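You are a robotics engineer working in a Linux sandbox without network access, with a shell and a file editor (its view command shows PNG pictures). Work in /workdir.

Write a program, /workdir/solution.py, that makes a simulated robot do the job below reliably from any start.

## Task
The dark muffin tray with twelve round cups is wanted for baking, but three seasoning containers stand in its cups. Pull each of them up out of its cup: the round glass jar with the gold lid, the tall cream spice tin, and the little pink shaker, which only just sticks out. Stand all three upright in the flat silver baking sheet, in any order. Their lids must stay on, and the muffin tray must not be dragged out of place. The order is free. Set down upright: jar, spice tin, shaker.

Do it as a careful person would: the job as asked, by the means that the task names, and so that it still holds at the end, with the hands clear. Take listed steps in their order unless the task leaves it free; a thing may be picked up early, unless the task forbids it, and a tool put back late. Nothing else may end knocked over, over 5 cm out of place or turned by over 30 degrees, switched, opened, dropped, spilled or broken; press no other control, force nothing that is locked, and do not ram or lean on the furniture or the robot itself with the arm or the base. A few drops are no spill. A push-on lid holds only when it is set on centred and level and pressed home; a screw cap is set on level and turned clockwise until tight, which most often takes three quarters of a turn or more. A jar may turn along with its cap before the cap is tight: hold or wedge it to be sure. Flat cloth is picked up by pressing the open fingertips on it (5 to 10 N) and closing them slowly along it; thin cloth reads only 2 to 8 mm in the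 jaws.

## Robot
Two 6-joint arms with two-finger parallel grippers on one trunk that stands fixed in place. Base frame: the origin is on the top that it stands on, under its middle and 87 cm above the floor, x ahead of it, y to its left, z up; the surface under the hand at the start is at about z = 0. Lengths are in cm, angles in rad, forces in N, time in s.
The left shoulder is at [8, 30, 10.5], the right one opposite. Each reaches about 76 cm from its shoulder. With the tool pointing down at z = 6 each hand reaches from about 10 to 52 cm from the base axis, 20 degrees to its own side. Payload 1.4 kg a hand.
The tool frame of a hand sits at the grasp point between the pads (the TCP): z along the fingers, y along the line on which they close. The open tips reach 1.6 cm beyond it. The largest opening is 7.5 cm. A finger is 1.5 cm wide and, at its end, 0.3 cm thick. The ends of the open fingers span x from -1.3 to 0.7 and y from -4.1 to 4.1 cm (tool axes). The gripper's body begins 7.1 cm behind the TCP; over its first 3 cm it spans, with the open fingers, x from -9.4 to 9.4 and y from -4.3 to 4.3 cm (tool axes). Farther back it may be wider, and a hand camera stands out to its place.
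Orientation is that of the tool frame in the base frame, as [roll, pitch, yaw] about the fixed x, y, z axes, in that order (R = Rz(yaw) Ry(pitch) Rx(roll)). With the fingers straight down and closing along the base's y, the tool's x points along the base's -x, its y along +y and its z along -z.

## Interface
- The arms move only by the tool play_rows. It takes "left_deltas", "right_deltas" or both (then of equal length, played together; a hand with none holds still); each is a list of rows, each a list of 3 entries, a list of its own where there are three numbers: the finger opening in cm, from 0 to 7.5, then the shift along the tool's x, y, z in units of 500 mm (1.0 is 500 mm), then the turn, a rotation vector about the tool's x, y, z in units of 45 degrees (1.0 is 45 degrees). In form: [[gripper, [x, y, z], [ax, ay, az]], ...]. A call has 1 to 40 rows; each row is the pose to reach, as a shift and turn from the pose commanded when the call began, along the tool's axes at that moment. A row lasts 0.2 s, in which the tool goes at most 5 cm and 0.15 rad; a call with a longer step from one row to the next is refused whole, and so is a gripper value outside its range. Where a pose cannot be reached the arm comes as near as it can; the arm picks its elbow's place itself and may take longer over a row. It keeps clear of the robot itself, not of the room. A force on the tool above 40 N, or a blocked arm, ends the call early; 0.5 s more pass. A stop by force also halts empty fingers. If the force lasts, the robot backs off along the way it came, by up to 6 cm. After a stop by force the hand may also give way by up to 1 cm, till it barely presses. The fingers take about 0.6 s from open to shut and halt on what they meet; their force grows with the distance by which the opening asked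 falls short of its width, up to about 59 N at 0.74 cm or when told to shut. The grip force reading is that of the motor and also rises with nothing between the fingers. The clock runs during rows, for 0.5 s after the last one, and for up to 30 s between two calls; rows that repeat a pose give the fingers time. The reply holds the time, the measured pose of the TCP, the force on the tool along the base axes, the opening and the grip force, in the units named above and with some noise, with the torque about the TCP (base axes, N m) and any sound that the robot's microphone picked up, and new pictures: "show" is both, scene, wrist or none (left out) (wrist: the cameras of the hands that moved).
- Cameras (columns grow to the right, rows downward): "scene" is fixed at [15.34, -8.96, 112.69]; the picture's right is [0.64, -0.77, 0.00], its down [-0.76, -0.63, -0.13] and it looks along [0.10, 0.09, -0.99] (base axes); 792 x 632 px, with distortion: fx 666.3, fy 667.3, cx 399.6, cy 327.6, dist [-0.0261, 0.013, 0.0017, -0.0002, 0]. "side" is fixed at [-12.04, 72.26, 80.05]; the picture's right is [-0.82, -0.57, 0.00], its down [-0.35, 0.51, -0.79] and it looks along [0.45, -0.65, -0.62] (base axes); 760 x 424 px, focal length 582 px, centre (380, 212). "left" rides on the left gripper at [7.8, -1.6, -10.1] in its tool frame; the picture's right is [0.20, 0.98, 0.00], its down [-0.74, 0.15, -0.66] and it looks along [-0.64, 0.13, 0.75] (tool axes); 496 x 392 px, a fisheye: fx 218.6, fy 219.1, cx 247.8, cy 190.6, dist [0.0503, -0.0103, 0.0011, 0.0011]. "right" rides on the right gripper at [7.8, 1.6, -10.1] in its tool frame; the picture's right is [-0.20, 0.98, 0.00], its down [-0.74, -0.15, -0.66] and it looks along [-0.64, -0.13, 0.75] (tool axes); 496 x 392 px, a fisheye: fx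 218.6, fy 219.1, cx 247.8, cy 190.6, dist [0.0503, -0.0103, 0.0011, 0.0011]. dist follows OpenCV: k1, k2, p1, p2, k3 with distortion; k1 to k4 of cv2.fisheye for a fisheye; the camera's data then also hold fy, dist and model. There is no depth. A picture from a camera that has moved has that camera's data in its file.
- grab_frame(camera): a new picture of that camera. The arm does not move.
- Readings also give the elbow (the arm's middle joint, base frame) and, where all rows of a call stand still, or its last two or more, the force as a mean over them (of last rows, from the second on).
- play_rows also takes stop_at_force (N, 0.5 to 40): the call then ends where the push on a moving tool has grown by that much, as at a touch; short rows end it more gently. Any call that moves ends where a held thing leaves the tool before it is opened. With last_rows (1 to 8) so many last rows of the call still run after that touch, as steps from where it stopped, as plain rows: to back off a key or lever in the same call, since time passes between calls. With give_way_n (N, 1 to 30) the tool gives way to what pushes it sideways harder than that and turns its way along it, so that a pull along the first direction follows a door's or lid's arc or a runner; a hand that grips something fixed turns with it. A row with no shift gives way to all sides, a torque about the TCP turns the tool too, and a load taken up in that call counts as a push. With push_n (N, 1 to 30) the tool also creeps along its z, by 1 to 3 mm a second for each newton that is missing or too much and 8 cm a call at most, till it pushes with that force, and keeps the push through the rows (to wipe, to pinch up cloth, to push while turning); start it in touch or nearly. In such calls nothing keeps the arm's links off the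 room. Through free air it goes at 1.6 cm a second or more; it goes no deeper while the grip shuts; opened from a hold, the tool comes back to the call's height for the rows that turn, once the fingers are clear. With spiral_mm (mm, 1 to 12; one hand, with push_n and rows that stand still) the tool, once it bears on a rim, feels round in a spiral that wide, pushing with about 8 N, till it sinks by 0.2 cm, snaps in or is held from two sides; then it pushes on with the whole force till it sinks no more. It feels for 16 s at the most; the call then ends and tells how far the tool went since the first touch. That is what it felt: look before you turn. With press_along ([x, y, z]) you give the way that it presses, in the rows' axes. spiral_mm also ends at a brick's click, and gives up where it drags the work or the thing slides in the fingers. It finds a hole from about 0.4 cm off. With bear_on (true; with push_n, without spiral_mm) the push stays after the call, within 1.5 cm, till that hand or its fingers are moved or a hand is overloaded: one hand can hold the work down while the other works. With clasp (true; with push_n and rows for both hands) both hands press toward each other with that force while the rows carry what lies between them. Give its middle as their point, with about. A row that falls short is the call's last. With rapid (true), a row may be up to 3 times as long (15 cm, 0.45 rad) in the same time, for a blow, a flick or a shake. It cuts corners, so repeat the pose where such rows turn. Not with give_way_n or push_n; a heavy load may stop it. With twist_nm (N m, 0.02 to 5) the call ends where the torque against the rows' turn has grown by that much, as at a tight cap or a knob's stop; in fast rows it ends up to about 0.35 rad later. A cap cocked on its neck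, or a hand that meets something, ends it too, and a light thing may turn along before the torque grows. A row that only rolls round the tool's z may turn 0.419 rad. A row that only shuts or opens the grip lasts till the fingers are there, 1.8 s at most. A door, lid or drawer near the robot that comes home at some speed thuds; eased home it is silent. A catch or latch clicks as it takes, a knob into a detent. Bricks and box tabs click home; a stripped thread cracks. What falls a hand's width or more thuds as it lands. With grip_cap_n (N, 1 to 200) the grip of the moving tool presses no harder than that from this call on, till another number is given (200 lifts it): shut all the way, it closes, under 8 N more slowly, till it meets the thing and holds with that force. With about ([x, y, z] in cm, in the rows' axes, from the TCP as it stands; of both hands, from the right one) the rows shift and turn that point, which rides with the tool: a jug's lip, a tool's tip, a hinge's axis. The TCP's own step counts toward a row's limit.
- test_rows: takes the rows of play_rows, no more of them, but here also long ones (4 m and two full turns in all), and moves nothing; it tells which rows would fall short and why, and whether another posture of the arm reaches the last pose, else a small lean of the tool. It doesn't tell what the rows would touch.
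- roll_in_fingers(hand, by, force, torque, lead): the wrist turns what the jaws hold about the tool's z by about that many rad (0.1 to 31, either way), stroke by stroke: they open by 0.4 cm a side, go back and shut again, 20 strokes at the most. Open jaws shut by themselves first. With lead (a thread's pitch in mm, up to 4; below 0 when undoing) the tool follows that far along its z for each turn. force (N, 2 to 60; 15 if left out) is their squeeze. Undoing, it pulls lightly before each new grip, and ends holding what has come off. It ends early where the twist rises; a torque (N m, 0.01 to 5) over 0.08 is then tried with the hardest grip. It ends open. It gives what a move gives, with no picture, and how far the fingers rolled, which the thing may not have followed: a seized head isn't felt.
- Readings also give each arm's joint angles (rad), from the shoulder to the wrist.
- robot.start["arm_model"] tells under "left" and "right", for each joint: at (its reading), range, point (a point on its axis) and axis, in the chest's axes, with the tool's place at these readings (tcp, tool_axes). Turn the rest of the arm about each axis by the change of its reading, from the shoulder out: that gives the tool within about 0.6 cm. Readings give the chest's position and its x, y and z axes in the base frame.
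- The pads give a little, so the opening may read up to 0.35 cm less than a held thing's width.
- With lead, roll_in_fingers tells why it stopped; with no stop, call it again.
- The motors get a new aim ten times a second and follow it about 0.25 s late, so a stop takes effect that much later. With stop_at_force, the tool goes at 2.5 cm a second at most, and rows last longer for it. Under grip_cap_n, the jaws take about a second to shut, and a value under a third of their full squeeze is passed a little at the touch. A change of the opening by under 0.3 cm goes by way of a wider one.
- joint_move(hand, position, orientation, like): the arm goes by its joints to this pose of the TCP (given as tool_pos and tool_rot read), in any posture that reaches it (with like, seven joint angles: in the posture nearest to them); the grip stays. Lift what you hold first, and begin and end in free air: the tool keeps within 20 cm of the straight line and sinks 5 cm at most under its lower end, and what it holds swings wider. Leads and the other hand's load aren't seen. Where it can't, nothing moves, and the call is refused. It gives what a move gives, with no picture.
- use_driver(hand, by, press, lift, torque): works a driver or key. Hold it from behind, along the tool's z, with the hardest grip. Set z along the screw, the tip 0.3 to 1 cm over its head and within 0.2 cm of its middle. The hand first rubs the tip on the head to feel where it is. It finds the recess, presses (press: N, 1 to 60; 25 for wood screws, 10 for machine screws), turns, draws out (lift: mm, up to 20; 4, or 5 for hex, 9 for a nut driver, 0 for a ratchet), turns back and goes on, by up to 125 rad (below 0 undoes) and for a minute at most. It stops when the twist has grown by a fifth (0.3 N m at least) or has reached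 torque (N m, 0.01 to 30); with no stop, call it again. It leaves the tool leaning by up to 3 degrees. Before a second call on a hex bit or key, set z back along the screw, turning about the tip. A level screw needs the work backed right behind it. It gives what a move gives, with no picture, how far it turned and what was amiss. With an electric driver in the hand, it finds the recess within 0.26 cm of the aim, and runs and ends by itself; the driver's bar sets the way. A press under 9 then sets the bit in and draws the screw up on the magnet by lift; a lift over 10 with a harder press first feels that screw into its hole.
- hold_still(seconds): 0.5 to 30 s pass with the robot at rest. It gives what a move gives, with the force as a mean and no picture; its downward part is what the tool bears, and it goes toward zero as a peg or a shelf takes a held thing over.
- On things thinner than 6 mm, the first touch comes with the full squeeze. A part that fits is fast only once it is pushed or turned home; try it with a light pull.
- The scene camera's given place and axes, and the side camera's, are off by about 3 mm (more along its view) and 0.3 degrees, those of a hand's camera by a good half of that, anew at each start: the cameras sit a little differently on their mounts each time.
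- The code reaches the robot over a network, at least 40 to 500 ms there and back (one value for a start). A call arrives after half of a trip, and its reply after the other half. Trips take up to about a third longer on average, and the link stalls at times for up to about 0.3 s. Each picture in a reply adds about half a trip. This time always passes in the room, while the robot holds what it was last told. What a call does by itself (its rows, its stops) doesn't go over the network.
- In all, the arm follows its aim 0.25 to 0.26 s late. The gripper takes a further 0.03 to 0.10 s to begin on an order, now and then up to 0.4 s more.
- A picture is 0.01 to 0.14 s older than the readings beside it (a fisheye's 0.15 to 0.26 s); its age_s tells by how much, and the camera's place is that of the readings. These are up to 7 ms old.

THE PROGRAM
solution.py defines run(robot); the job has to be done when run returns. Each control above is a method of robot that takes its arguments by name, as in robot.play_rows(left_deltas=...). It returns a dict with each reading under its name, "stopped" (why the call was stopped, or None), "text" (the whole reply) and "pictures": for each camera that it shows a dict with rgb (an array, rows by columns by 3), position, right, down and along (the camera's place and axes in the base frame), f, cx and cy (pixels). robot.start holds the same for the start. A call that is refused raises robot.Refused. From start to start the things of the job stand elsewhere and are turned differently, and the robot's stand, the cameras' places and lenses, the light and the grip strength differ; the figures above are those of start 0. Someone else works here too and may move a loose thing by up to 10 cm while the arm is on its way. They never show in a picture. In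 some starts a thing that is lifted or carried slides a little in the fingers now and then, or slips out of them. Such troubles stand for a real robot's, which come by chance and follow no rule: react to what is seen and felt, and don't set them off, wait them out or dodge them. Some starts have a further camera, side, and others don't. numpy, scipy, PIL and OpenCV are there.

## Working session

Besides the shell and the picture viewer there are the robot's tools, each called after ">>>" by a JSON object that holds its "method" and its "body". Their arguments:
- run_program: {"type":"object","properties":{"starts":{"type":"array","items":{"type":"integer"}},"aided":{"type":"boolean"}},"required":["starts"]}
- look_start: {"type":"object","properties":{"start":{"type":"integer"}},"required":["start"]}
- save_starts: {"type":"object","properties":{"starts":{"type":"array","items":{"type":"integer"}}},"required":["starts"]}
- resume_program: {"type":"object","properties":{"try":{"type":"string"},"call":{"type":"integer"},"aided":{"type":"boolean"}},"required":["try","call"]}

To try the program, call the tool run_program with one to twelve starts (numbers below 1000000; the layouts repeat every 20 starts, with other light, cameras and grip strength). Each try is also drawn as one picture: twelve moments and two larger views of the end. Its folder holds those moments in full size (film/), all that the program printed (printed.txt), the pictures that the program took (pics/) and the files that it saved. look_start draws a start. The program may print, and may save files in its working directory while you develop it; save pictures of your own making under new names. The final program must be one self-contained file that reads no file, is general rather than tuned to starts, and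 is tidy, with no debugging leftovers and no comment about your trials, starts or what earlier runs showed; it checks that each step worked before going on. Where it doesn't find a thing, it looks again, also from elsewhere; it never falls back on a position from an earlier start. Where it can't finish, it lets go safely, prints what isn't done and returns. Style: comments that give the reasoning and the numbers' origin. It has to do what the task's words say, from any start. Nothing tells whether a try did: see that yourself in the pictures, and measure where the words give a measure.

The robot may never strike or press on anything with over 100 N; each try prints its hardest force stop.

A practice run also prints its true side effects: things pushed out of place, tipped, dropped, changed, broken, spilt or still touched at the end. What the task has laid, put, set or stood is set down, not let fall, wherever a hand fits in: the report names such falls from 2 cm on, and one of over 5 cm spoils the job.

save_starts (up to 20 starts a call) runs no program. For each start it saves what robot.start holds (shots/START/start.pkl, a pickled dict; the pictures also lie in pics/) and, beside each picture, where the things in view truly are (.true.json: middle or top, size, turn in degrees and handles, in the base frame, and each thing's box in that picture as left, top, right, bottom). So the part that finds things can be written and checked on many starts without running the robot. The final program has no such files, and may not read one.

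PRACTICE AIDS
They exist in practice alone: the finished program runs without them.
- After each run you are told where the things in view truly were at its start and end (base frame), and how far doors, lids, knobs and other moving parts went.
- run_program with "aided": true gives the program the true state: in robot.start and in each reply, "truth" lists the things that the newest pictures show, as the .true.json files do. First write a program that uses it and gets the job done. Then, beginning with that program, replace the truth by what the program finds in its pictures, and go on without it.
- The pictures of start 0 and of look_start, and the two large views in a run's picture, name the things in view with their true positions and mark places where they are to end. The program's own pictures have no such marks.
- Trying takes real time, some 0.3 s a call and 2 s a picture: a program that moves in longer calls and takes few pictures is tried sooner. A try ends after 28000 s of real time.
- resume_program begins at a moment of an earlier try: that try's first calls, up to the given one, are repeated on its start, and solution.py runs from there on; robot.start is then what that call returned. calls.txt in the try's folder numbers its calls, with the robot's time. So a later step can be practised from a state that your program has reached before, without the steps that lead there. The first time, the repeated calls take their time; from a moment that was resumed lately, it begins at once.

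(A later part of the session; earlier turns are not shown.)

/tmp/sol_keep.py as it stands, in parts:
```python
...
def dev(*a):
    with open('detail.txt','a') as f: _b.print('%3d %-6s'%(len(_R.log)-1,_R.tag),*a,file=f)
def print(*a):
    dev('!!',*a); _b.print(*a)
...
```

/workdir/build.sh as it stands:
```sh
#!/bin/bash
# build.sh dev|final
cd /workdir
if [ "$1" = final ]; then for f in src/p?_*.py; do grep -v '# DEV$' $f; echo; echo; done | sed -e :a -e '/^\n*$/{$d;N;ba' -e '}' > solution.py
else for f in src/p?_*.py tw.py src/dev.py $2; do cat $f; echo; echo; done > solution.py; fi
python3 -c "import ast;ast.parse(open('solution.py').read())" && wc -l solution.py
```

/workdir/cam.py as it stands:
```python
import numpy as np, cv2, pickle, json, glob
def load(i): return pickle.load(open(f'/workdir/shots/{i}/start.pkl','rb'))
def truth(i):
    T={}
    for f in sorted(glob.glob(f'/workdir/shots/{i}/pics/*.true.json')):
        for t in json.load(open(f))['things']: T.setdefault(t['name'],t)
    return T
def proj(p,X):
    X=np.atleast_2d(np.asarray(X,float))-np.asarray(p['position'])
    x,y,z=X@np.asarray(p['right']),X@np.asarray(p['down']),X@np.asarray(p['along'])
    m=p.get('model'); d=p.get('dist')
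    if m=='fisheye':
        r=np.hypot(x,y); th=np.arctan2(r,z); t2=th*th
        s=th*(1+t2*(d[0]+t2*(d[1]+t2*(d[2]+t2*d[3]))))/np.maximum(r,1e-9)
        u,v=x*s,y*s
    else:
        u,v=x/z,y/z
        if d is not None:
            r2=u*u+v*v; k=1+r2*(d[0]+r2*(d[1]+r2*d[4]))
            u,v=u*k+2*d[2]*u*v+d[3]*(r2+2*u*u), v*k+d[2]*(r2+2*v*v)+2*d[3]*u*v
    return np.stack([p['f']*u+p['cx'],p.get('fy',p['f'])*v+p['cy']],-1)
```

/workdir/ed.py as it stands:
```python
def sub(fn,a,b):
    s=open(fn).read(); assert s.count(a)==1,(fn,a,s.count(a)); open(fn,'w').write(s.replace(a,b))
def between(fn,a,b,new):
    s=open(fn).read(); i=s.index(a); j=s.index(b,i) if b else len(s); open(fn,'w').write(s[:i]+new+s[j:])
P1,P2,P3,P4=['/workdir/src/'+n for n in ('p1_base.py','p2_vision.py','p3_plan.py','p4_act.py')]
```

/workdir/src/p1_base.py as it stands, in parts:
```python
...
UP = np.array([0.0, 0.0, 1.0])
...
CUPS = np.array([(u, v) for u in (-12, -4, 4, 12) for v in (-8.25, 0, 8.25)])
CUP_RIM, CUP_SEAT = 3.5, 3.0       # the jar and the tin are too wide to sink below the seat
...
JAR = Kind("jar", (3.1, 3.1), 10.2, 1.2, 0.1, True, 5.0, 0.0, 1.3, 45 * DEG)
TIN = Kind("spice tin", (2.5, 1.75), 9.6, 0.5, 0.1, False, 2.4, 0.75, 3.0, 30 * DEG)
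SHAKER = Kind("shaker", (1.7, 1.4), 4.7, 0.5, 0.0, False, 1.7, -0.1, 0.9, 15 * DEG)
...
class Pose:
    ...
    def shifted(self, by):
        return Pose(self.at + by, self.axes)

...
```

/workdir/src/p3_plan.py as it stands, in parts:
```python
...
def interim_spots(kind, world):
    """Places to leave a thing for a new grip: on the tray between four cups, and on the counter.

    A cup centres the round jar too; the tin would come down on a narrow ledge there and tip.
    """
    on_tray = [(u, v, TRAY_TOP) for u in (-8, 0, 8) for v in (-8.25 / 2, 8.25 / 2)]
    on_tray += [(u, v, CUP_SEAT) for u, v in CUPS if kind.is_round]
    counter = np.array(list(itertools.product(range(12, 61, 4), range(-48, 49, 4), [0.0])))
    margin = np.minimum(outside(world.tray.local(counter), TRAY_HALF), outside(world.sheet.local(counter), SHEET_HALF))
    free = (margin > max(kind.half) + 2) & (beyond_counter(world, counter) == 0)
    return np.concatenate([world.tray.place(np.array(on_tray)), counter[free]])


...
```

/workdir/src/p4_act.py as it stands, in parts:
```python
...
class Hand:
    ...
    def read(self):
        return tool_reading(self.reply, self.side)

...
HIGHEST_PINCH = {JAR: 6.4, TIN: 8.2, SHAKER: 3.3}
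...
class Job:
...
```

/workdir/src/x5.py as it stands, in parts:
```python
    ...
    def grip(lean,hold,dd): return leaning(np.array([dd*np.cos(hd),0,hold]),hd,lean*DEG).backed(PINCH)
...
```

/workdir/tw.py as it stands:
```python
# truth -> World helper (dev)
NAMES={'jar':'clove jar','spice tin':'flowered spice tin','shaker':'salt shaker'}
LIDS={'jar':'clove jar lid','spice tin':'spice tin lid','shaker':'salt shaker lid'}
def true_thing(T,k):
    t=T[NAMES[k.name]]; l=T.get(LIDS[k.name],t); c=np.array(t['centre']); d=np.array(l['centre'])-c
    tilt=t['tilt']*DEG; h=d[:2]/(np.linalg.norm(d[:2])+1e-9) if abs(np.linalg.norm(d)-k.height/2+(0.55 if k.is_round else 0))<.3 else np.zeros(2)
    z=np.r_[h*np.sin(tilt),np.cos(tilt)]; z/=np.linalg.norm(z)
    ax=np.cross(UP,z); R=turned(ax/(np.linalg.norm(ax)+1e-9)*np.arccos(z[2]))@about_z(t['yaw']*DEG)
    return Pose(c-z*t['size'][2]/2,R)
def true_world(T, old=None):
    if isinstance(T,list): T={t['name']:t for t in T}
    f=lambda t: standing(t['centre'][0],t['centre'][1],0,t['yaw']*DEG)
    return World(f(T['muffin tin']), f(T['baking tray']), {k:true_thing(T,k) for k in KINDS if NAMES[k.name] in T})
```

View /workdir/runs/030_start1/film.png

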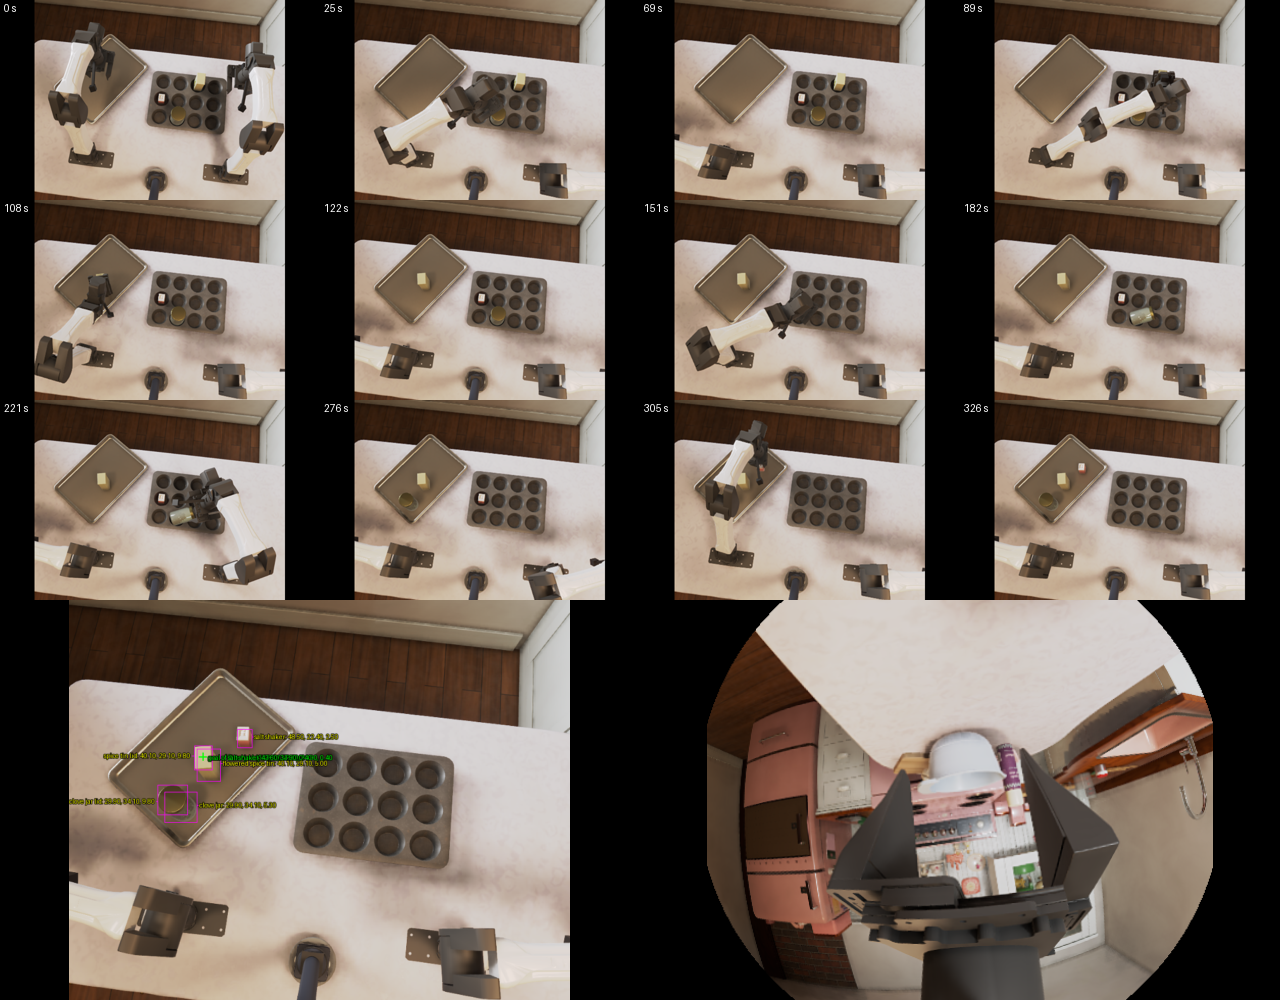

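```bash
cd /workdir && export OMP_NUM_THREADS=1 && grep -n "" runs/030_start1/detail.txt | sed -n 70,100p | cut -c1-200; echo; grep -n "" runs/030_start134/detail.txt | sed -n 45,60p | cut -c1-200; echo; grep -n "" runs/030_start153/detail.txt | sed -n '/== jar/,$p' | cut -c1-200 | head -60
```

```text
70: 54 lift   l t154 [29.2  1.  13. ] err [-0.05  0.11 -0.27] 0.3 F [0.3, -0.4, -3.4] op 6.02 g 59.0  
71: 55 lift   held [ 0.2 -0.1  7.6] tilt 0 TRUE d[-0.1  0.   0. ] ang 0 (tilt 0)
72: 55 carry  new spot [28.3 -5.9  3. ] 0
73: 56 carry  l t156 [26.5  0.2 13.3] err [-0.    0.33  0.06] 1.1 F [-2.4, 3.6, -5.1] op 6.02 g 59.0  
74: 57 carry  held [ 0.1 -0.1  7.6] tilt 0 TRUE d[-0.1 -0.  -0.1] ang 0 (tilt 0)
75: 58 carry  l t159 [28.6 -6.3 13.5] err [ 0.08 -0.19  0.3 ] 0.7 F [-1.7, 4.2, -4.8] op 6.02 g 58.9  
76: 59 carry  held [-0.1  0.1  7.8] tilt 1 TRUE d[ 0.1 -0.2 -0.1] ang 1 (tilt 0)
77: 61 down   l t164 [28.3 -5.8 12.1] err [-0.02  0.09 -0.3 ] 0.9 F [1.8, -3.8, -1.3] op 6.02 g 58.7  
78: 62 down   l t165 [28.2 -5.8 11.9] err [-0.03 -0.03  0.15] 0.2 F [1.1, -2.2, -0.4] op 6.02 g 58.3  
79: 63 down   l t166 [28.2 -5.8 11.4] err [-0.01  0.04 -0.02] 0.0 F [1.7, -2.5, -0.8] op 6.02 g 58.3  
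80: 64 down   l t167 [28.2 -5.7 11.2] err [-0.03  0.    0.12] 0.2 F [-0.2, -1.7, -0.1] op 6.02 g 59.0  
81: 65 down   l t168 [28.2 -5.8 10.9] err [ 0.   -0.07  0.11] 0.1 F [1.8, -0.8, 4.9] op 6.02 g 58.4  
82: 66 down   held [-0.1  0.   7.8] tilt 1 TRUE d[ 0.  -0.1 -0.2] ang 1 (tilt 0)
83: 67 down   l t171 [28.3 -6.  10.9] err [ 0.14 -0.19  0.05] 0.8 F [0.1, 0.2, 1.7] op 7.5 g 0.0  
84: 68 back   l t174 [25.1 -1.  18.7] err [ 0.06 -0.25 -0.06] 0.6 F [1.9, -1.2, -0.6] op 7.5 g 0.1  
85: 69 survey l t182 [10.6 57.6 23.2] err [-0.26 -0.01  0.18] 0.4 F [-0.1, -2.1, -2.6] op 7.5 g 0.0  
86: 70 survey quick jar q -0.10 [27.6 -5.7  3.2] TRUE d[-1.6  2.6  2.1] ang 73 (tilt 73)
87: 71 survey r t196 [22.3 -9.8 23. ] err [ 0.09 -0.14  0.01] 0.5 F [2.1, 1.2, 2.2] op 7.5 g 0.1  
88: 72 survey look 0.84 [ 0.2  -0.01 -0.07] [-0.3  0.1 -0.1]
89: 72 survey close jar q 0.50 [27.3 -3.5  4.9] TRUE d[-0.1  0.2  0.1] ang 0 (tilt 73)
90: 72 survey quick spice tin q 0.43 [40.7 29.1  0.4] TRUE d[ 0.1 -0.  -0. ] ang 0 (tilt 0)
91: 72 survey quick shaker q 0.59 [36.7  2.1  0.4] TRUE d[0.1 0.  0. ] ang 0 (tilt 0)
92: 72 survey tray [36.6 -9.9] sheet [44.2 32. ] -35
93: 72 survey    jar  [27.3 -3.5  4.9] tilt 73 TRUE d[-0.1  0.2  0.1] ang 0 (tilt 73)
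94: 72 survey    spice tin  [40.7 29.1  0.4] tilt 0 TRUE d[ 0.1 -0.  -0. ] ang 0 (tilt 0)
95: 72 survey    shaker  [36.7  2.1  0.4] tilt 0 TRUE d[0.1 0.  0. ] ang 0 (tilt 0)
96: 72 survey == jar right lean 13 w 6.2 
97: 73 pre    r t221 [ 29.5 -10.   15.8] err [-0.13 -0.08 -0.13] 0.6 F [-0.6, -1.0, -1.6] op 7.5 g 0.0  
98: 75 pre    look 0.90 [-0.1   0.21  0.32] [ 0.5 -0.3  0.1]
99: 75 pre    thing q 0.48 TRUE d[-0.1  0.2  0. ] ang 1 (tilt 73)
100: 76 mid    r t226 [29.3 -8.7 11.8] err [0.03 0.14 0.23] 0.5 F [1.2, 0.5, 1.3] op 7.5 g 0.0  

45: 36 survey l t119 [10.5 57.7 23.3] err [-0.34  0.13  0.26] 0.6 F [0.5, 1.3, 2.0] op 7.49 g 0.0  
46: 37 survey quick jar q -0.03 [25.7 -2.3  3. ] TRUE d[-1.2 11.4  1.9] ang 74 (tilt 73)
47: 38 survey r t132 [ 23.6 -11.   23. ] err [ 0.07 -0.22 -0.02] 0.4 F [-0.3, -0.2, -2.1] op 7.49 g 0.1  
48: 39 survey look 0.83 [-0.08 -0.31 -0.11] [-0.2  0.1 -0.1]
49: 39 survey close jar q 0.51 [24.9 -8.9  5. ] TRUE d[-0.1  0.2  0.1] ang 0 (tilt 73)
50: 39 survey quick spice tin q 0.52 [ 42.5 -19.2   3. ] TRUE d[-0.   0.1 -0. ] ang 0 (tilt 0)
51: 39 survey quick shaker q 0.53 [34.2 -3.3  0.4] TRUE d[-0.  0.  0.] ang 0 (tilt 0)
52: 39 survey tray [ 34.2 -15.3] sheet [39.1 29.7] -35
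53: 39 survey    jar  [24.9 -8.9  5. ] tilt 73 TRUE d[-0.1  0.2  0.1] ang 0 (tilt 73)
54: 39 survey    spice tin  [ 42.5 -19.2   3. ] tilt 0 TRUE d[-0.   0.1 -0. ] ang 0 (tilt 0)
55: 39 survey    shaker  [34.2 -3.3  0.4] tilt 0 TRUE d[-0.  0.  0.] ang 0 (tilt 0)
56: 39 survey == jar right lean 23 w 6.2 
57: 40 pre    r t170 [ 28.2 -16.7  15.5] err [-0.03  0.06  0.07] 0.6 F [2.8, 0.0, 1.9] op 7.49 g 0.1  
58: 42 pre    look 0.88 [0.58 0.   0.22] [ 0.5 -0.8  0.2]
59: 42 pre    thing q 0.46 TRUE d[-0.1  0.2  0.1] ang 0 (tilt 73)
60: 43 mid    r t175 [ 27.6 -15.3  11.2] err [-0.02 -0.1  -0.01] 0.3 F [2.5, -0.1, 1.6] op 7.49 g 0.1  

80: 59 survey == jar left lean 50 w 6.2 
81: 60 pre    l t169 [ 29.1 -15.9  14.7] err [ 0.16  0.22 -0.29] 0.4 F [1.8, -3.4, 0.5] op 7.49 g 0.1  
82: 61 pre    l t170 [ 22.2 -22.6  14.4] err [-0.05  0.12 -0.09] 0.3 F [-1.6, 5.7, -1.3] op 7.49 g 0.0  
83: 63 pre    look 0.70 [-0.18  0.11 -0.46] [ 0.5  0.2 -0.1]
84: 63 pre    thing q 0.44 TRUE d[-0.   0.1 -0. ] ang 1 (tilt 2)
85: 64 mid    l t176 [ 22.3 -26.2  11.6] err [-0.02  0.04  0.07] 0.6 F [-2.1, 7.3, -1.9] op 7.49 g 0.1  
86: 65 mid    look 0.72 [ 0.08  0.03 -0.08] [ 0.1  0.1 -0. ]
87: 65 mid    thing q 0.41 TRUE d[-0.   0.  -0.1] ang 0 (tilt 2)
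88: 66 in     l t178 [ 22.4 -29.8   8.7] err [-0.03 -0.13  0.07] 0.4 F [-1.7, 6.8, -0.9] op 7.49 g 0.1  
89: 67 in     l t180 [ 22.5 -30.5   8. ] err [ 0.05 -0.03  0.04] 0.2 F [-1.8, 6.0, -0.5] op 7.49 g 0.0  
90: 68 grip   l t182 [ 22.7 -30.4   8. ] err [0.12 0.07 0.03] 0.4 F [1.5, -4.3, 1.6] op 6.12 g 55.6  
91: 69 lift   l t184 [ 22.5 -30.2  10.2] err [-0.2   0.2  -0.61] 1.2 F [-0.5, 2.3, -1.7] op 6.12 g 56.1  
92: 70 lift   held [ 0.  -0.1  5. ] tilt 3 TRUE d[-0.1  0.1  0.1] ang 1 (tilt 2)
93: 71 carry  l t186 [ 23.7 -22.1  10.7] err [-0.12 -0.1  -0.01] 0.4 F [2.5, -6.2, -0.5] op 6.04 g 54.8  
94: 72 carry  held [0.  0.1 7.4] tilt 1 TRUE d[ 0.1  0.3 -0. ] ang 1 (tilt 0)
95: 72 carry  !! Trouble: the jar has slid down too far to be carried on.
96: 73 carry  held [0.  0.2 7.4] tilt 1 TRUE d[ 0.1  0.2 -0.1] ang 1 (tilt 0)
97: 74 lift   l t190 [ 23.7 -21.9  12.7] err [-0.02  0.19 -0.34] 0.5 F [-0.8, 2.2, -3.6] op 6.04 g 55.1  
98: 75 lift   held [0.  0.3 7.4] tilt 1 TRUE d[0.2 0.2 0. ] ang 0 (tilt 0)
99: 75 carry  new spot [ 22.5 -22.5   3. ] 0
100: 76 carry  l t192 [ 22.4 -22.1  12.7] err [ 0.02  0.19 -0.24] 0.7 F [-0.1, -0.5, -1.9] op 6.04 g 54.5  
101: 77 carry  held [0.  0.3 7.4] tilt 0 TRUE d[ 0.   0.1 -0. ] ang 0 (tilt 0)
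102: 79 down   l t198 [ 22.4 -22.2  12.4] err [-0.02  0.04  0.41] 0.5 F [0.6, 0.0, -0.5] op 6.04 g 54.6  
103: 80 down   l t199 [ 22.4 -22.2  11.9] err [ 0.03  0.   -0.08] 0.2 F [0.1, -0.3, 0.5] op 6.04 g 54.8  
104: 81 down   l t200 [ 22.4 -22.3  11.7] err [ 0.   -0.03  0.14] 0.1 F [0.7, 0.2, -0.3] op 6.04 g 54.7  
105: 82 down   l t201 [ 22.4 -22.3  11.2] err [-0.06  0.   -0.12] 0.1 F [1.1, -1.4, -0.7] op 6.04 g 55.3  
106: 83 down   l t202 [ 22.3 -22.3  10.9] err [-0.02 -0.06  0.16] 0.2 F [-0.5, 0.6, 0.5] op 6.04 g 54.8  
107: 84 down   l t204 [ 22.4 -22.4  10.6] err [ 0.05 -0.07  0.09] 0.2 F [1.0, 0.1, 1.2] op 6.04 g 55.0  
108: 85 down   l t205 [ 22.7 -22.5  10.5] err [ 0.28 -0.09  0.32] 0.9 F [-0.1, 1.8, 3.1] op 6.04 g 54.4  
109: 86 down   held [0.  0.3 7.4] tilt 0 TRUE d[-0.1  0.1 -0.1] ang 0 (tilt 0)
110: 87 down   l t208 [ 22.8 -22.4  10.6] err [0.11 0.03 0.07] 0.2 F [-0.1, 0.2, 1.0] op 7.45 g 0.3  
111: 88 back   l t211 [ 20.3 -15.5  16.8] err [-0.12 -0.42 -0.14] 0.8 F [1.5, -4.0, 0.8] op 7.45 g 0.0  
112: 89 survey l t220 [12.7 56.8 23.1] err [-0.39  0.12  0.31] 0.5 F [0.7, -1.3, -3.2] op 7.45 g 0.0  
113: 90 survey l t221 [11.  57.6 22.9] err [ 0.1   0.01 -0.09] 0.5 F [0.8, -1.8, -2.8] op 7.45 g 0.3  
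114: 91 survey quick jar q -0.10 [ 22.4 -22.5   3. ] TRUE d[ 0.5 -0.7  0.2] ang 13 (tilt 13)
115: 92 survey r t234 [ 30.1 -19.7  22.8] err [ 0.29 -0.15 -0.21] 0.5 F [1.6, 0.1, 1.5] op 4.71 g 0.1  
116: 93 survey look 0.95 [-0.17  0.   -0.03] [-0.1 -0.2 -0. ]
117: 93 survey close jar q 0.65 [ 22.6 -22.7   3.1] TRUE d[-0.   0.   0.1] ang 0 (tilt 13)
118: 93 survey quick spice tin q 0.48 [45.3 -3.1  0.4] TRUE d[ 0.   0.1 -0. ] ang 0 (tilt 0)
119: 93 survey quick shaker q 0.45 [33.5 -6.9  0.4] TRUE d[-0.1  0.   0. ] ang 0 (tilt 0)
120: 93 survey tray [ 30.7 -34.5] sheet [46.7  1.6] 1
121: 93 survey    jar  [ 22.6 -22.7   3.1] tilt 14 TRUE d[-0.   0.   0.1] ang 0 (tilt 13)
122: 93 survey    spice tin  [45.3 -3.1  0.4] tilt 0 TRUE d[ 0.   0.1 -0. ] ang 0 (tilt 0)
123: 93 survey    shaker  [33.5 -6.9  0.4] tilt 0 TRUE d[-0.1  0.   0. ] ang 0 (tilt 0)
124: 93 survey == jar left lean 58 w 6.2 
125: 94 survey r t247 [ 10.8 -57.4  23.2] err [-0.13  0.13  0.21] 0.5 F [-0.2, -1.1, 2.2] op 4.71 g 0.0  
126: 95 pre    l t256 [ 20.4 -12.7  13.7] err [0.42 0.22 0.29] 0.7 F [-1.0, 4.6, -1.0] op 7.45 g 0.0  
127: 96 pre    l t257 [ 18.7 -14.   13.3] err [-0.17 -0.14  0.08] 0.3 F [-0.7, 1.6, -0.9] op 7.45 g 0.0  
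128: 98 pre    look 0.67 [-0.11 -0.13  0.05] [-0.1 -0.2 -0.3]
129: 98 pre    thing q 0.41 TRUE d[-0.  -0.  -0.1] ang 0 (tilt 13)
130: 99 mid    l t262 [ 20.3 -17.4  10.6] err [ 0.09  0.04 -0.08] 0.4 F [-1.8, 2.9, -0.3] op 7.45 g 0.1  
131:100 mid    look 0.70 [-0.05 -0.16  0.  ] [ 0.2 -0.1 -0.2]
132:100 mid    thing q 0.40 TRUE d[-0.  -0.  -0.1] ang 0 (tilt 13)
133:101 in     l t265 [ 21.6 -21.    8.3] err [0.05 0.01 0.04] 0.2 F [-1.1, 3.3, 0.8] op 7.45 g 0.1  
134:102 in     l t266 [ 21.8 -21.8   7.8] err [-0.   -0.01  0.02] 0.2 F [-1.3, 4.4, -0.6] op 7.45 g 0.0  
135:103 grip   l t268 [ 21.9 -21.9   7.8] err [ 0.05 -0.07  0.05] 0.2 F [-0.9, 2.3, 1.8] op 6.04 g 55.6  
136:104 lift   l t270 [ 21.7 -21.7  10.4] err [-0.17  0.19 -0.77] 1.1 F [0.8, 0.4, -3.4] op 6.04 g 56.2  
137:105 lift   held [-0.1 -0.   5. ] tilt 13 TRUE d[-0.2 -0.   0.1] ang 1 (tilt 12)
138:106 carry  l t272 [ 23.5 -14.6  11. ] err [ 0.02  0.18 -0.06] 0.5 F [0.9, -4.1, -1.2] op 6.0 g 53.4  
139:107 carry  held [-0.2  0.   5. ] tilt 11 TRUE d[-0.1  0.1  0. ] ang 1 (tilt 10)
```

```bash
cd /workdir && cat src/dev.py; cat lib.py | head -60; ls runs/030_start1 runs/030_start1/pics | head -80
```

```text
import pickle as _pickle, traceback as _tb, builtins as _b, time as _time
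class Recorder:
    def __init__(s, robot):
        s._r=robot; s.start=robot.start; s.Refused=robot.Refused; s.log=[('start',{},s.pack(robot.start),'start')]; s.truth={}; s.tag=''; s.note(robot.start)
    def note(s,r):
        for t in r.get('truth',[]) or []: s.truth[t['name']]=t
    def pack(s,r):
        r=dict(r); r['pictures']={k:{**p,'rgb':cv2.imencode('.png',np.asarray(p['rgb']))[1]} for k,p in r.get('pictures',{}).items()}
        return r
    def __getattr__(s,name):
        f=getattr(s._r,name)
        def call(**kw):
            r=f(**kw); s.note(r); s.log.append((name,kw,s.pack(r),s.tag)); return r
        return call
_R=None
def dev_begin(robot):
    global _R; np.set_printoptions(suppress=True,linewidth=200); _R=Recorder(robot); return _R
def dev(*a):
    with open('detail.txt','a') as f: _b.print('%3d %-6s'%(len(_R.log)-1,_R.tag),*a,file=f)
def print(*a):
    dev('!!',*a); _b.print(*a)
def dev_tag(t): _R.tag=t
def dev_crash(): print(_tb.format_exc())
def dev_step(h,goal):
    r=h.reply; s=h.side
    dev(s[0],'t%.0f'%r['clock'],np.round(h.pose.at,1),'err',np.round(h.read.at-goal.at,2),'%.1f'%(np.linalg.norm(turn_between(goal.axes,h.read.axes))/DEG),'F',r[s+'_contact_force'],'op',r[s+'_opening'],'g',r[s+'_gripper_force'],r['stopped'] or '',r.get('sound','') or '')
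def dev_error(job,k,p):
    if NAMES[k.name] not in _R.truth: return ''
    tw=true_world(_R.truth); t=tw.things[k]; off=job.world.tray.at-tw.tray.at
    return 'TRUE d%s ang %d (tilt %d)'%(np.round(middle_of(k,p).at-middle_of(k,t).at-off,1),np.arccos(np.clip(p.axes[:,2]@t.axes[:,2],-1,1))/DEG,tilt_of(t)/DEG)
def dev_world(job):
    w=job.world; dev('tray',np.round(w.tray.at[:2],1),'sheet',np.round(w.sheet.at[:2],1),'%d'%(w.sheet.yaw/DEG))
    for k,p in w.things.items(): dev('  ',k.name,'UNSEEN' if k in job.unseen else '',np.round(p.at,1),'tilt %d'%(tilt_of(p)/DEG),dev_error(job,k,p))
def dev_end(job):
    _pickle.dump(_R.log,open('log.pkl','wb'))
import time,sys,glob,os
from cam import *
for _f in sorted(glob.glob('/workdir/src/p*.py')): exec(compile(open(_f).read(),_f,'exec'))
exec(open('/workdir/tw.py').read())
def tool_of(r,h): return Pose(np.array(r[h+'_tool_pos']),Rotation.from_euler('xyz',r[h+'_tool_rot']).as_matrix())
def draw(pic,sets,k=2,crop=None,gamma=0.75,cov=True):
    im=np.clip(255*(pic.rgb[:,:,::-1]/255.)**gamma,0,255).astype(np.uint8)
    im=cv2.resize(im,None,fx=k,fy=k,interpolation=cv2.INTER_CUBIC)
    if cov:
        cs,_=cv2.findContours(cv2.resize(pic.covered,None,fx=k,fy=k,interpolation=cv2.INTER_NEAREST),cv2.RETR_LIST,cv2.CHAIN_APPROX_SIMPLE); cv2.drawContours(im,cs,-1,(255,128,0),1)
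    for P,col in sets:
        if P.ndim==3: P=P[:,0]
        for u,v in pic.project(P):
            if abs(u)<3000 and abs(v)<3000: cv2.circle(im,(int(round(((u+.5)*k-.5)*8)),int(round(((v+.5)*k-.5)*8))),8,col,-1,cv2.LINE_AA,3)
    return im
def mosaic(ims,n,fn,w=None):
    if w: ims=[cv2.resize(i,(w,int(w*ims[0].shape[0]/ims[0].shape[1])),interpolation=cv2.INTER_AREA) for i in ims]
    while len(ims)%n: ims.append(np.zeros_like(ims[0]))
    cv2.imwrite(fn,np.vstack([np.hstack(ims[i:i+n]) for i in range(0,len(ims),n)]))
def loadlog(d):
    L=pickle.load(open(d+'/log.pkl','rb')); out=[]; T={}; last=None
    for name,kw,r,tag in L:
        for t in r.get('truth',[]) or []: T[t['name']]=t
        if 'left_tool_pos' in r: last=r
        out.append(dict(name=name,kw=kw,r=r,tag=tag,T=dict(T),state=last))
    return out
def getpic(e,c):
    p=dict(e['r']['pictures'][c]); p['rgb']=cv2.imdecode(p['rgb'],1); return Picture(p)
def dev(*a): pass
dev_tag=dev_step=dev
def dev_error(*a): return ''
class Replay:
    """feeds logged pictures to Hand objects"""
    def __init__(s,L): s.L=L; s.start=L[0]['r']; s.i=0; s.hands={h:Hand(s,h) for h in ('left','right')}
    def at(s,i):
        s.i=i
        for h in s.hands.values(): h.reply=s.L[i]['state']
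        return s
    def grab_frame(s,camera):
        p=dict(s.L[s.i]['r']['pictures'][camera]); p['rgb']=cv2.imdecode(p['rgb'],1); return {'pictures':{camera:p}}
    def scene(s):
        p=Picture(s.grab_frame('scene')['pictures']['scene'])
        for h in s.hands.values(): cover_arm(p,h.arm,h.pose)
        return p
def seen_world(pic,T):
    """truth moved into the scene camera's frame"""
    tw=true_world(T); tr=find_flat([pic],TRAY_OUTLINE,tw.tray); M=tr@tw.tray.inverse()
    return M,World(tr,M@tw.sheet,{k:M@p for k,p in tw.things.items()})
def moved_world(M,T):
    tw=true_world(T); return World(M@tw.tray,M@tw.sheet,{k:M@p for k,p in tw.things.items()})
KN={k.name:k for k in KINDS}
def scenes(pattern='*',part=None):
    fs=sorted(glob.glob('/workdir/ds/%s.pkl'%pattern))
    for f in (fs if part is None else fs[part::2]):
        first=None
        for c in pickle.load(open(f,'rb')):
            p=dict(c['data']); p['rgb']=cv2.imdecode(p['rgb'],1); pic=Picture(p); pic.covered=cv2.imdecode(c['covered'],0)
            pic.earlier=first; first=first or pic
            yield c['name'],pic,World(c['tray'],c['sheet'],{KN[n]:q for n,q in c['things'].items()}),[KN[n] for n in c['seen']]
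def perr(k,p,t):
runs/030_start1:
calls.txt
detail.txt
film
film.png
log.pkl
pics
printed.txt
solution.py

runs/030_start1/pics:
000_left.json
000_left.png
000_right.json
000_right.png
000_scene.json
000_scene.png
000_side.json
000_side.png
005_scene.json
005_scene.png
008_left.json
008_left.png
013_right.json
013_right.png
018_scene.json
018_scene.png
019_left.json
019_left.png
021_left.json
021_left.png
028_left.json
028_left.png
030_left.json
030_left.png
032_left.json
032_left.png
035_left.json
035_left.png
038_left.json
038_left.png
040_left.json
040_left.png
041_scene.json
041_scene.png
048_left.json
048_left.png
054_scene.json
054_scene.png
057_scene.json
057_scene.png
058_left.json
058_left.png
060_left.json
060_left.png
066_left.json
066_left.png
068_left.json
068_left.png
069_left.json
069_left.png
072_left.json
072_left.png
074_left.json
074_left.png
076_left.json
076_left.png
077_scene.json
077_scene.png
084_left.json
084_left.png
089_scene.json
089_scene.png
092_right.json
092_right.png
095_scene.json
095_scene.png
096_right.json
096_right.png
098_right.json
```

```bash
cd /workdir && cat > t_int.py <<'E'
import glob,re,sys
for d in sorted(glob.glob('runs/0*_*')):
    try: T=open(d+'/detail.txt').read().split('\n')
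    except: continue
    cur=None; spot=None
    for i,l in enumerate(T):
        if '==' in l:
            cur=l.split('==')[1].replace('spice ','').split(); spot='planned-interim' if 'interim' in l else None; held=''
        m=re.search(r'new spot \[(.*?)\]',l)
        if m: spot=m[1].split()
        if ' held [' in l: held=l[l.index('held'):]
        if cur and spot and re.search(r'survey\s+(spice )?%s  ?\S*\s*\['%cur[0],l) and 'quick' not in l and 'close' not in l:
            if spot=='planned-interim' or abs(float(spot[2])-0.4)>0.05: print(d[5:],cur[0],spot,'|',held[:50],'|',re.sub(r'\s+',' ',l[10:]))
            spot=None
E
python t_int.py | cut -c1-230
```

```text
016_start110 tin planned-interim | held [0.2 1.  3.6] tilt 0 TRUE d[0.  0.  0.5] ang  |  spice tin [27.1 17.6 5.1] tilt 89 TRUE d[-0.1 -0.1 0.2] ang 0 (tilt 89)
017_start110 jar ['38.9', '13.9', '3.'] | held [ 1.1 -0.1  7.5] tilt 0 TRUE d[-0.1 -0.2 -0.2 |  jar [38.3 13.7 3.2] tilt 1 TRUE d[-0.4 -0.1 0.2] ang 4 (tilt 5)
017_start116 jar ['25.9', '-10.5', '3.'] | held [-1.5 -0.7  7.3] tilt 1 TRUE d[ 0.2  0.1 -0.  |  jar [ 25.7 -10.6 3.1] tilt 1 TRUE d[-0.1 0. 0.2] ang 1 (tilt 0)
019_start134 jar ['26.', '-11.3', '3.'] | held [-0.3  0.3  7. ] tilt 8 TRUE d[0. 0. 0.] ang  |  jar [24.2 -9.2 4.8] tilt 72 TRUE d[-0.1 0.2 0. ] ang 0 (tilt 72)
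020_start19 jar ['21.1', '-19.9', '3.'] | held [ 0.3 -0.1  7.7] tilt 0 TRUE d[-0.2  0.1 -0.  |  jar [ 21.2 -19.9 3.2] tilt 0 TRUE d[0.1 0.1 0.3] ang 0 (tilt 0)
022_start133 tin planned-interim | held [-0.9  0.   3.5] tilt 90 TRUE d[-0.3 -0.1  0. |  spice tin [ 23.9 -15.3 2.5] tilt 89 TRUE d[-0.1 0. 0. ] ang 0 (tilt 89)
022_start133 tin planned-interim | held [-1.2 -0.   3.8] tilt 91 TRUE d[-0.  -0.3  0. |  spice tin [ 21.1 -15.5 2.5] tilt 89 TRUE d[-0.1 0.2 -0.5] ang 89 (tilt 0)
022_start134 tin planned-interim | held [-1.  -0.   3.6] tilt 1 TRUE d[0.4 0.2 0.7] a |  spice tin [31.4 11.9 -0. ] tilt 0 TRUE d[ 0.1 0.1 -0.1] ang 0 (tilt 0)
022_start134 shaker planned-interim | held [0.  0.7 2. ] tilt 92 TRUE d[-0.1  0.1 -0.1]  |  shaker [30.5 27.6 1.8] tilt 89 TRUE d[0.2 0. 0. ] ang 1 (tilt 89)
022_start134 shaker planned-interim | held [0.1 0.6 1.9] tilt 92 TRUE d[-0. -0.  0.] ang |  shaker [30.3 27.6 2.1] tilt 90 TRUE d[-0.1 -0.1 0.3] ang 0 (tilt 89)
022_start136 shaker planned-interim | held [-1.  -0.   2.1] tilt 87 TRUE d[ 0.2  0.3 -0. |  shaker [33.7 15.8 2.1] tilt 89 TRUE d[0. 0.1 0. ] ang 0 (tilt 89)
023_start140 tin ['34.8', '-17.7', '3.3'] | held [-0.8 -0.1  8.4] tilt 1 TRUE d[-0.6  0.3  0.2 |  spice tin [ 35.1 -17.8 3.3] tilt 0 TRUE d[-0.3 0.2 0.1] ang 1 (tilt 0)
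023_start142 tin ['31.7', '15.5', '3.3'] | held [-0.6  0.2  8. ] tilt 0 TRUE d[-0.6  0.3  0.2 |  spice tin [32.5 15. 3.3] tilt 0 TRUE d[-0.1 -0.1 0.1] ang 0 (tilt 0)
023_start146 jar ['32.2', '-5.7', '3.'] | held [0.4 0.1 8.5] tilt 1 TRUE d[-0.  -0.1 -0. ] a |  jar [32.2 -5.9 3.1] tilt 0 TRUE d[ 0.1 -0.1 0.1] ang 0 (tilt 0)
025_start131 shaker planned-interim | held [-0.8 -0.1  1.6] tilt 91 TRUE d[ 0.2 -0.5 -0. |  shaker [24.1 8.2 2.1] tilt 90 TRUE d[-0.1 -0.1 0. ] ang 1 (tilt 89)
025_start133 shaker planned-interim | held [-0.6  0.1  1. ] tilt 91 TRUE d[-0.1  0.3  0. |  shaker [37.3 -8.7 2.1] tilt 89 TRUE d[-0. 0.2 0. ] ang 0 (tilt 89)
025_start133 shaker planned-interim | held [-0.8  0.1  1.2] tilt 91 TRUE d[-0.   0.1  0. |  shaker [37.6 -8.8 2.1] tilt 89 TRUE d[-0.1 0.2 0. ] ang 1 (tilt 89)
025_start133 shaker planned-interim | held [-0.7  0.2  1.2] tilt 92 TRUE d[0.1 0.3 0.1]  |  shaker [37.8 -9. 2.1] tilt 89 TRUE d[-0.1 0.2 0. ] ang 2 (tilt 89)
025_start133 shaker planned-interim | held [-0.8  0.1  1.2] tilt 92 TRUE d[0.  0.3 0.1]  |  shaker [37.9 -9.4 2.1] tilt 89 TRUE d[-0.1 0.2 0. ] ang 1 (tilt 89)
025_start133 tin planned-interim | held [-1.6  0.   3.3] tilt 90 TRUE d[ 0.3 -0.4  0. |  spice tin [ 23.6 -15.3 2.5] tilt 90 TRUE d[-0.3 0.2 -0.2] ang 90 (tilt 0)
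025_start133 tin planned-interim | held [-1.3 -0.   4.1] tilt 93 TRUE d[ 0.1 -0.1  0. |  spice tin [ 21.7 -16.5 2.5] tilt 89 TRUE d[-0.1 0.3 -0.2] ang 89 (tilt 0)
025_start134 shaker planned-interim | held [-1.5 -0.   1.4] tilt 90 TRUE d[-0.   0.2 -0. |  shaker [28.2 29.7 2.1] tilt 89 TRUE d[-0. -0.2 0. ] ang 0 (tilt 89)
026_start131 shaker planned-interim | held [-0.8  0.   1.2] tilt 92 TRUE d[-0.   0.3 -0. |  shaker [38.5 22.1 2.1] tilt 90 TRUE d[-0.2 0.1 0. ] ang 0 (tilt 89)
026_start133 shaker planned-interim | held [-1.7  0.   0.9] tilt 91 TRUE d[ 0.  -0.1 -0. |  shaker [21.7 -6.2 1.7] tilt 90 TRUE d[-0.1 -0.2 -0.2] ang 90 (tilt 0)
026_start133 shaker planned-interim |  |  shaker [18.5 -2.9 1.7] tilt 90 TRUE d[-0. -0.2 -0.2] ang 90 (tilt 0)
026_start133 shaker planned-interim |  |  shaker [18.6 -2.9 1.8] tilt 90 TRUE d[ 0.1 -0.2 -0.2] ang 90 (tilt 0)
026_start133 tin planned-interim | held [-0.9  0.   3. ] tilt 87 TRUE d[ 0.2 -0.2  0. |  spice tin [ 20.2 -14.6 2.5] tilt 89 TRUE d[-0. -0.1 -0.1] ang 2 (tilt 88)
026_start133 tin planned-interim | held [-1.3 -0.   3.1] tilt 88 TRUE d[-0.5 -0.   0. |  spice tin [ 10.6 -16.4 2.5] tilt 89 TRUE d[-0. -0.2 -0. ] ang 0 (tilt 88)
026_start134 shaker planned-interim | held [-0.5 -0.   2.4] tilt 89 TRUE d[ 0.2  0.2 -0. |  shaker [29. 29.9 2.1] tilt 89 TRUE d[ 0.1 -0.2 0. ] ang 0 (tilt 89)
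026_start135 shaker planned-interim | held [-0.5 -0.   1.7] tilt 94 TRUE d[-0.  -0.7  0. |  shaker [29.8 -4.8 1.7] tilt 89 TRUE d[-0.1 -0. 0. ] ang 1 (tilt 89)
026_start136 shaker planned-interim | held [-0.   0.9  1.9] tilt 90 TRUE d[ 0.2  0.2 -0. |  shaker [33.5 18.7 1.8] tilt 90 TRUE d[ 0. 0. -0.] ang 1 (tilt 89)
026_start136 shaker planned-interim |  |  shaker [33.5 18.7 1.8] tilt 89 TRUE d[-0. -0. 0.] ang 1 (tilt 89)
027_start134 tin planned-interim |  |  spice tin UNSEEN [27.5 25.3 2.6] tilt 89 TRUE d[-14.2 21.3 87.6] ang 89 (tilt 0)
027_start138 shaker planned-interim | held [0.  0.7 1.4] tilt 89 TRUE d[ 0.  -0.1 -0.1]  |  shaker [46.1 29.2 1.8] tilt 90 TRUE d[0.1 0. 0. ] ang 1 (tilt 89)
027_start138 shaker planned-interim | held [0.  1.1 1.8] tilt 91 TRUE d[ 0.   0.1 -0.1]  |  shaker [46.9 29.4 1.8] tilt 90 TRUE d[0. 0. 0.] ang 0 (tilt 89)
027_start138 shaker planned-interim | held [0.  1.3 1.6] tilt 89 TRUE d[ 0.   0.  -0.1]  |  shaker [46.2 29.4 1.8] tilt 89 TRUE d[0. 0.1 0. ] ang 0 (tilt 89)
027_start138 shaker planned-interim | held [0.1 0.8 1.7] tilt 90 TRUE d[-0.1  0.3 -0.2]  |  shaker [45.7 29.7 1.9] tilt 90 TRUE d[-0. 0.1 0. ] ang 1 (tilt 89)
027_start140 jar ['22.4', '-13.8', '3.'] | held [-0.2  0.2  7.2] tilt 11 TRUE d[ 0.1  0.  -0. |  jar [ 20.5 -11.7 4.7] tilt 72 TRUE d[-0.2 0.2 -0.1] ang 1 (tilt 73)
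027_start140 shaker planned-interim | held [-1.1  0.   1.2] tilt 91 TRUE d[-0.1  0.9 -0. |  shaker [42.7 20. 2.1] tilt 89 TRUE d[-0.1 0.2 0. ] ang 1 (tilt 89)
027_start140 tin planned-interim | held [0.1 2.  4. ] tilt 91 TRUE d[ 0.4 -0.7 -0.5]  |  spice tin [15.8 12.2 1.7] tilt 89 TRUE d[-0.2 0.2 -0.3] ang 89 (tilt 0)
027_start142 shaker planned-interim | held [ 0.1 -1.8  1.4] tilt 90 TRUE d[ 0.2 -0.  -0. |  shaker [ 27.9 -12.2 1.8] tilt 89 TRUE d[-0.1 0. 0. ] ang 0 (tilt 89)
027_start142 shaker planned-interim |  |  shaker [ 27.9 -12.2 1.8] tilt 90 TRUE d[-0.1 -0. 0. ] ang 0 (tilt 89)
027_start142 shaker planned-interim |  |  shaker [ 27.9 -12.2 1.8] tilt 90 TRUE d[-0.1 0. 0. ] ang 0 (tilt 89)
027_start142 shaker planned-interim |  |  shaker [ 27.9 -12.2 1.8] tilt 90 TRUE d[-0.1 0. 0. ] ang 0 (tilt 89)
027_start146 tin ['29.6', '5.2', '3.3'] | held [-2.2 -0.   5.6] tilt 2 TRUE d[-0.   0.7  0.  |  spice tin [30. 4.9 3.3] tilt 0 TRUE d[-0. -0. 0.] ang 0 (tilt 0)
028_start5 jar ['21.7', '-17.', '3.'] | held [ 0.2 -0.5  8.4] tilt 0 TRUE d[-0.1  0.1 -0.1 |  jar [ 21.6 -16.9 3.1] tilt 3 TRUE d[0.1 0.3 0.2] ang 3 (tilt 6)
029_start18 jar ['29.6', '-11.5', '3.'] | held [0.  0.2 7.8] tilt 0 TRUE d[-0.  -0.  -0.1] a |  jar [ 29.3 -11.3 3.1] tilt 0 TRUE d[-0.1 0. 0.1] ang 0 (tilt 0)
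030_start1 jar ['28.3', '-5.9', '3.'] | held [-0.1  0.   7.8] tilt 1 TRUE d[ 0.  -0.1 -0.2 |  jar [27.3 -3.5 4.9] tilt 73 TRUE d[-0.1 0.2 0.1] ang 0 (tilt 73)
030_start134 jar ['26.', '-11.3', '3.'] | held [-0.4  0.6 10.2] tilt 0 TRUE d[-0.1  0.  -0.1 |  jar [24.9 -8.9 5. ] tilt 73 TRUE d[-0.1 0.2 0.1] ang 0 (tilt 73)
030_start153 jar ['22.5', '-22.5', '3.'] | held [0.  0.3 7.4] tilt 0 TRUE d[-0.1  0.1 -0.1] a |  jar [ 22.6 -22.7 3.1] tilt 14 TRUE d[-0. 0. 0.1] ang 0 (tilt 13)
```

```bash
cd /workdir && export OMP_NUM_THREADS=1 && cat src/x7.py src/x8.py; python - <<'E'
from ed import *
sub(P3,'''    A cup centres the round jar too; the tin would come down on a narrow ledge there and tip.
''','''    A cup won't do: the jar or the tin rests on a narrow ledge there, and tips in if it is a little off centre.
''')
sub(P3,'''    on_tray += [(u, v, CUP_SEAT) for u, v in CUPS if kind.is_round]
''','')
E
grep -n "interim_spots" -A12 src/p3_plan.py | head -30
```

```text
# experiment: grip the shaker at various heights and leans
def _work(self):
    self.survey()
    for hand in self.hands.values(): self.overlook(hand,self.world.tray.at)
    arms=[h.arm for h in self.hands.values()]; k=SHAKER
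    best=min((g for a in arms for g in grasps(a,k,self.world)),key=lambda m:m.cost); hand=self.hands[best.arm.side]
    heading=np.arctan2(best.grip.axes[1,2],best.grip.axes[0,2]); out=[]
    for hold,lean in ((1.7,15),(1.7,25),(2.0,15),(2.0,25),(2.0,32),(2.3,10),(2.3,20),(2.3,30),(2.6,15),(2.6,30),(2.9,15)):
        grip=leaning(UP*hold-k.short*about_z(heading)[:,0],heading,lean*DEG).backed(PINCH)
        m=replace(best,grip=grip)
        c=station_cost(hand.arm,k,self.world.things[k],grip,m.opening,self.world.without(k))
        if not np.isfinite(c): out.append('%.1f/%d:inf'%(hold,lean)); continue
        n=len(_R.log)
        self.take(hand,m); hand.set_jaws(m.opening); hand.follow(hand.pose.backed(LOOK_BACK),1.5)
        out.append('%.1f/%d:%s'%(hold,lean,','.join(str(e[2].get('heard')) for e in _R.log[n:] if e[2].get('heard')) or '-'))
        if hand.heard_pop: self.press_lid(hand,k); out.append('pressed' if not hand.heard_pop else 'STILL')
        if hand.heard_pop: break
    print(*out); self.unseen=set(); self.left_to_do=lambda:[]
Job.work=_work
# experiment: false beliefs, and a popped lid
_take=Job.take; _n=[0]; _popped=set()
def _t(self,hand,move):
    _n[0]+=1; k=move.kind; w=self.world
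    if _n[0]==1:
        d=w.tray.at-w.things[k].at; d[2]=0; d=np.array([0,8*np.sign(d[1]),0]); w.things[k]=w.things[k].shifted(d); dev('FAKE thing')
    if _n[0]==2:
        self.world=w.with_flats(w.tray@standing(3,4,0,.1),w.sheet); dev('FAKE tray')
    if _n[0]>2 and k is not SHAKER and k not in _popped:
        _popped.add(k); move.grip=move.grip.shifted(UP*(4.2 if k is TIN else 3.6)); move.interim=True; dev('HIGH grip')
    _take(self,hand,move)
    if _n[0] in (3,4):
        d=np.array([-4.,6*np.sign(w.sheet.at[1]),0]); self.world=w.with_flats(w.tray,w.sheet.shifted(d)); move.spot=move.spot.shifted(d); dev('FAKE sheet')
Job.take=_t
194:def interim_spots(kind, world):
195-    """Places to leave a thing for a new grip: on the tray between four cups, and on the counter.
196-
197-    A cup won't do: the jar or the tin rests on a narrow ledge there, and tips in if it is a little off centre.
198-    """
199-    on_tray = [(u, v, TRAY_TOP) for u in (-8, 0, 8) for v in (-8.25 / 2, 8.25 / 2)]
200-    counter = np.array(list(itertools.product(range(12, 61, 4), range(-48, 49, 4), [0.0])))
201-    margin = np.minimum(outside(world.tray.local(counter), TRAY_HALF), outside(world.sheet.local(counter), SHEET_HALF))
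202-    free = (margin > max(kind.half) + 2) & (beyond_counter(world, counter) == 0)
203-    return np.concatenate([world.tray.place(np.array(on_tray)), counter[free]])
204-
205-
206-def spots_for(kind, world, near, interim):
--
210:        more = interim_spots(kind, world)
211-        spots, cost = np.concatenate([spots, more]), np.append(cost, np.full(len(more), 6.0))
212-    apart = from_things(world, spots + UP * 2) - max(kind.half)
213-    cost += 0.3 * np.maximum(7 - apart, 0) ** 2 + (0.6 if interim else 0.1) * np.linalg.norm(spots - near, axis=1)
214-    return spots[apart > 2.5], cost[apart > 2.5]
215-
216-
217-def releases(move, spots, spot_cost, world, askew=0.0, count=4):
218-    """The move with each of the few best of these spots. The thing may lean by `askew` along the jaws."""
219-    pointing = np.arctan2(move.grip.axes[1, 2], move.grip.axes[0, 2])
220-    yaws = move.arm.bearing(spots)[:, None] - pointing + np.arange(0, 360, 15) * DEG
221-    poses = standing(*spots.T[..., None], yaws) @ Pose(np.zeros(3), turned(move.grip.axes[:, 1] * askew))
222-    cost = spot_cost[:, None] + 0 * yaws
```

```bash
cd /workdir && export OMP_NUM_THREADS=1 && cat > src/x9.py <<'E'
# experiment: a forced regrip of each thing, the jar and the tin being held high as after a slide
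_take=Job.take; _check=Job.check_hold; _done=set(); _cnt=[None]; _HP=dict(HIGHEST_PINCH)
def _t(self,hand,move):
    k=move.kind; HIGHEST_PINCH.update(_HP); _cnt[0]=None
    if k not in _done:
        _done.add(k); n=int(abs(self.robot.start['left_tool_pos'][2]*100)+len(_done))%3
        move.grip=move.grip.shifted(UP*{JAR:2.5,TIN:2.0,SHAKER:0}[k]); HIGHEST_PINCH[k]=30; _cnt[0]=1+(n if k is not SHAKER else 0); dev('FORCE after',_cnt[0])
    _take(self,hand,move)
def _c(self,hand,move):
    _check(self,hand,move)
    if _cnt[0] is not None:
        _cnt[0]-=1
        if _cnt[0]==0: HIGHEST_PINCH[move.kind]=0
Job.take=_t; Job.check_hold=_c
E
./build.sh dev src/x9.py
```

```text
1828 solution.py
```

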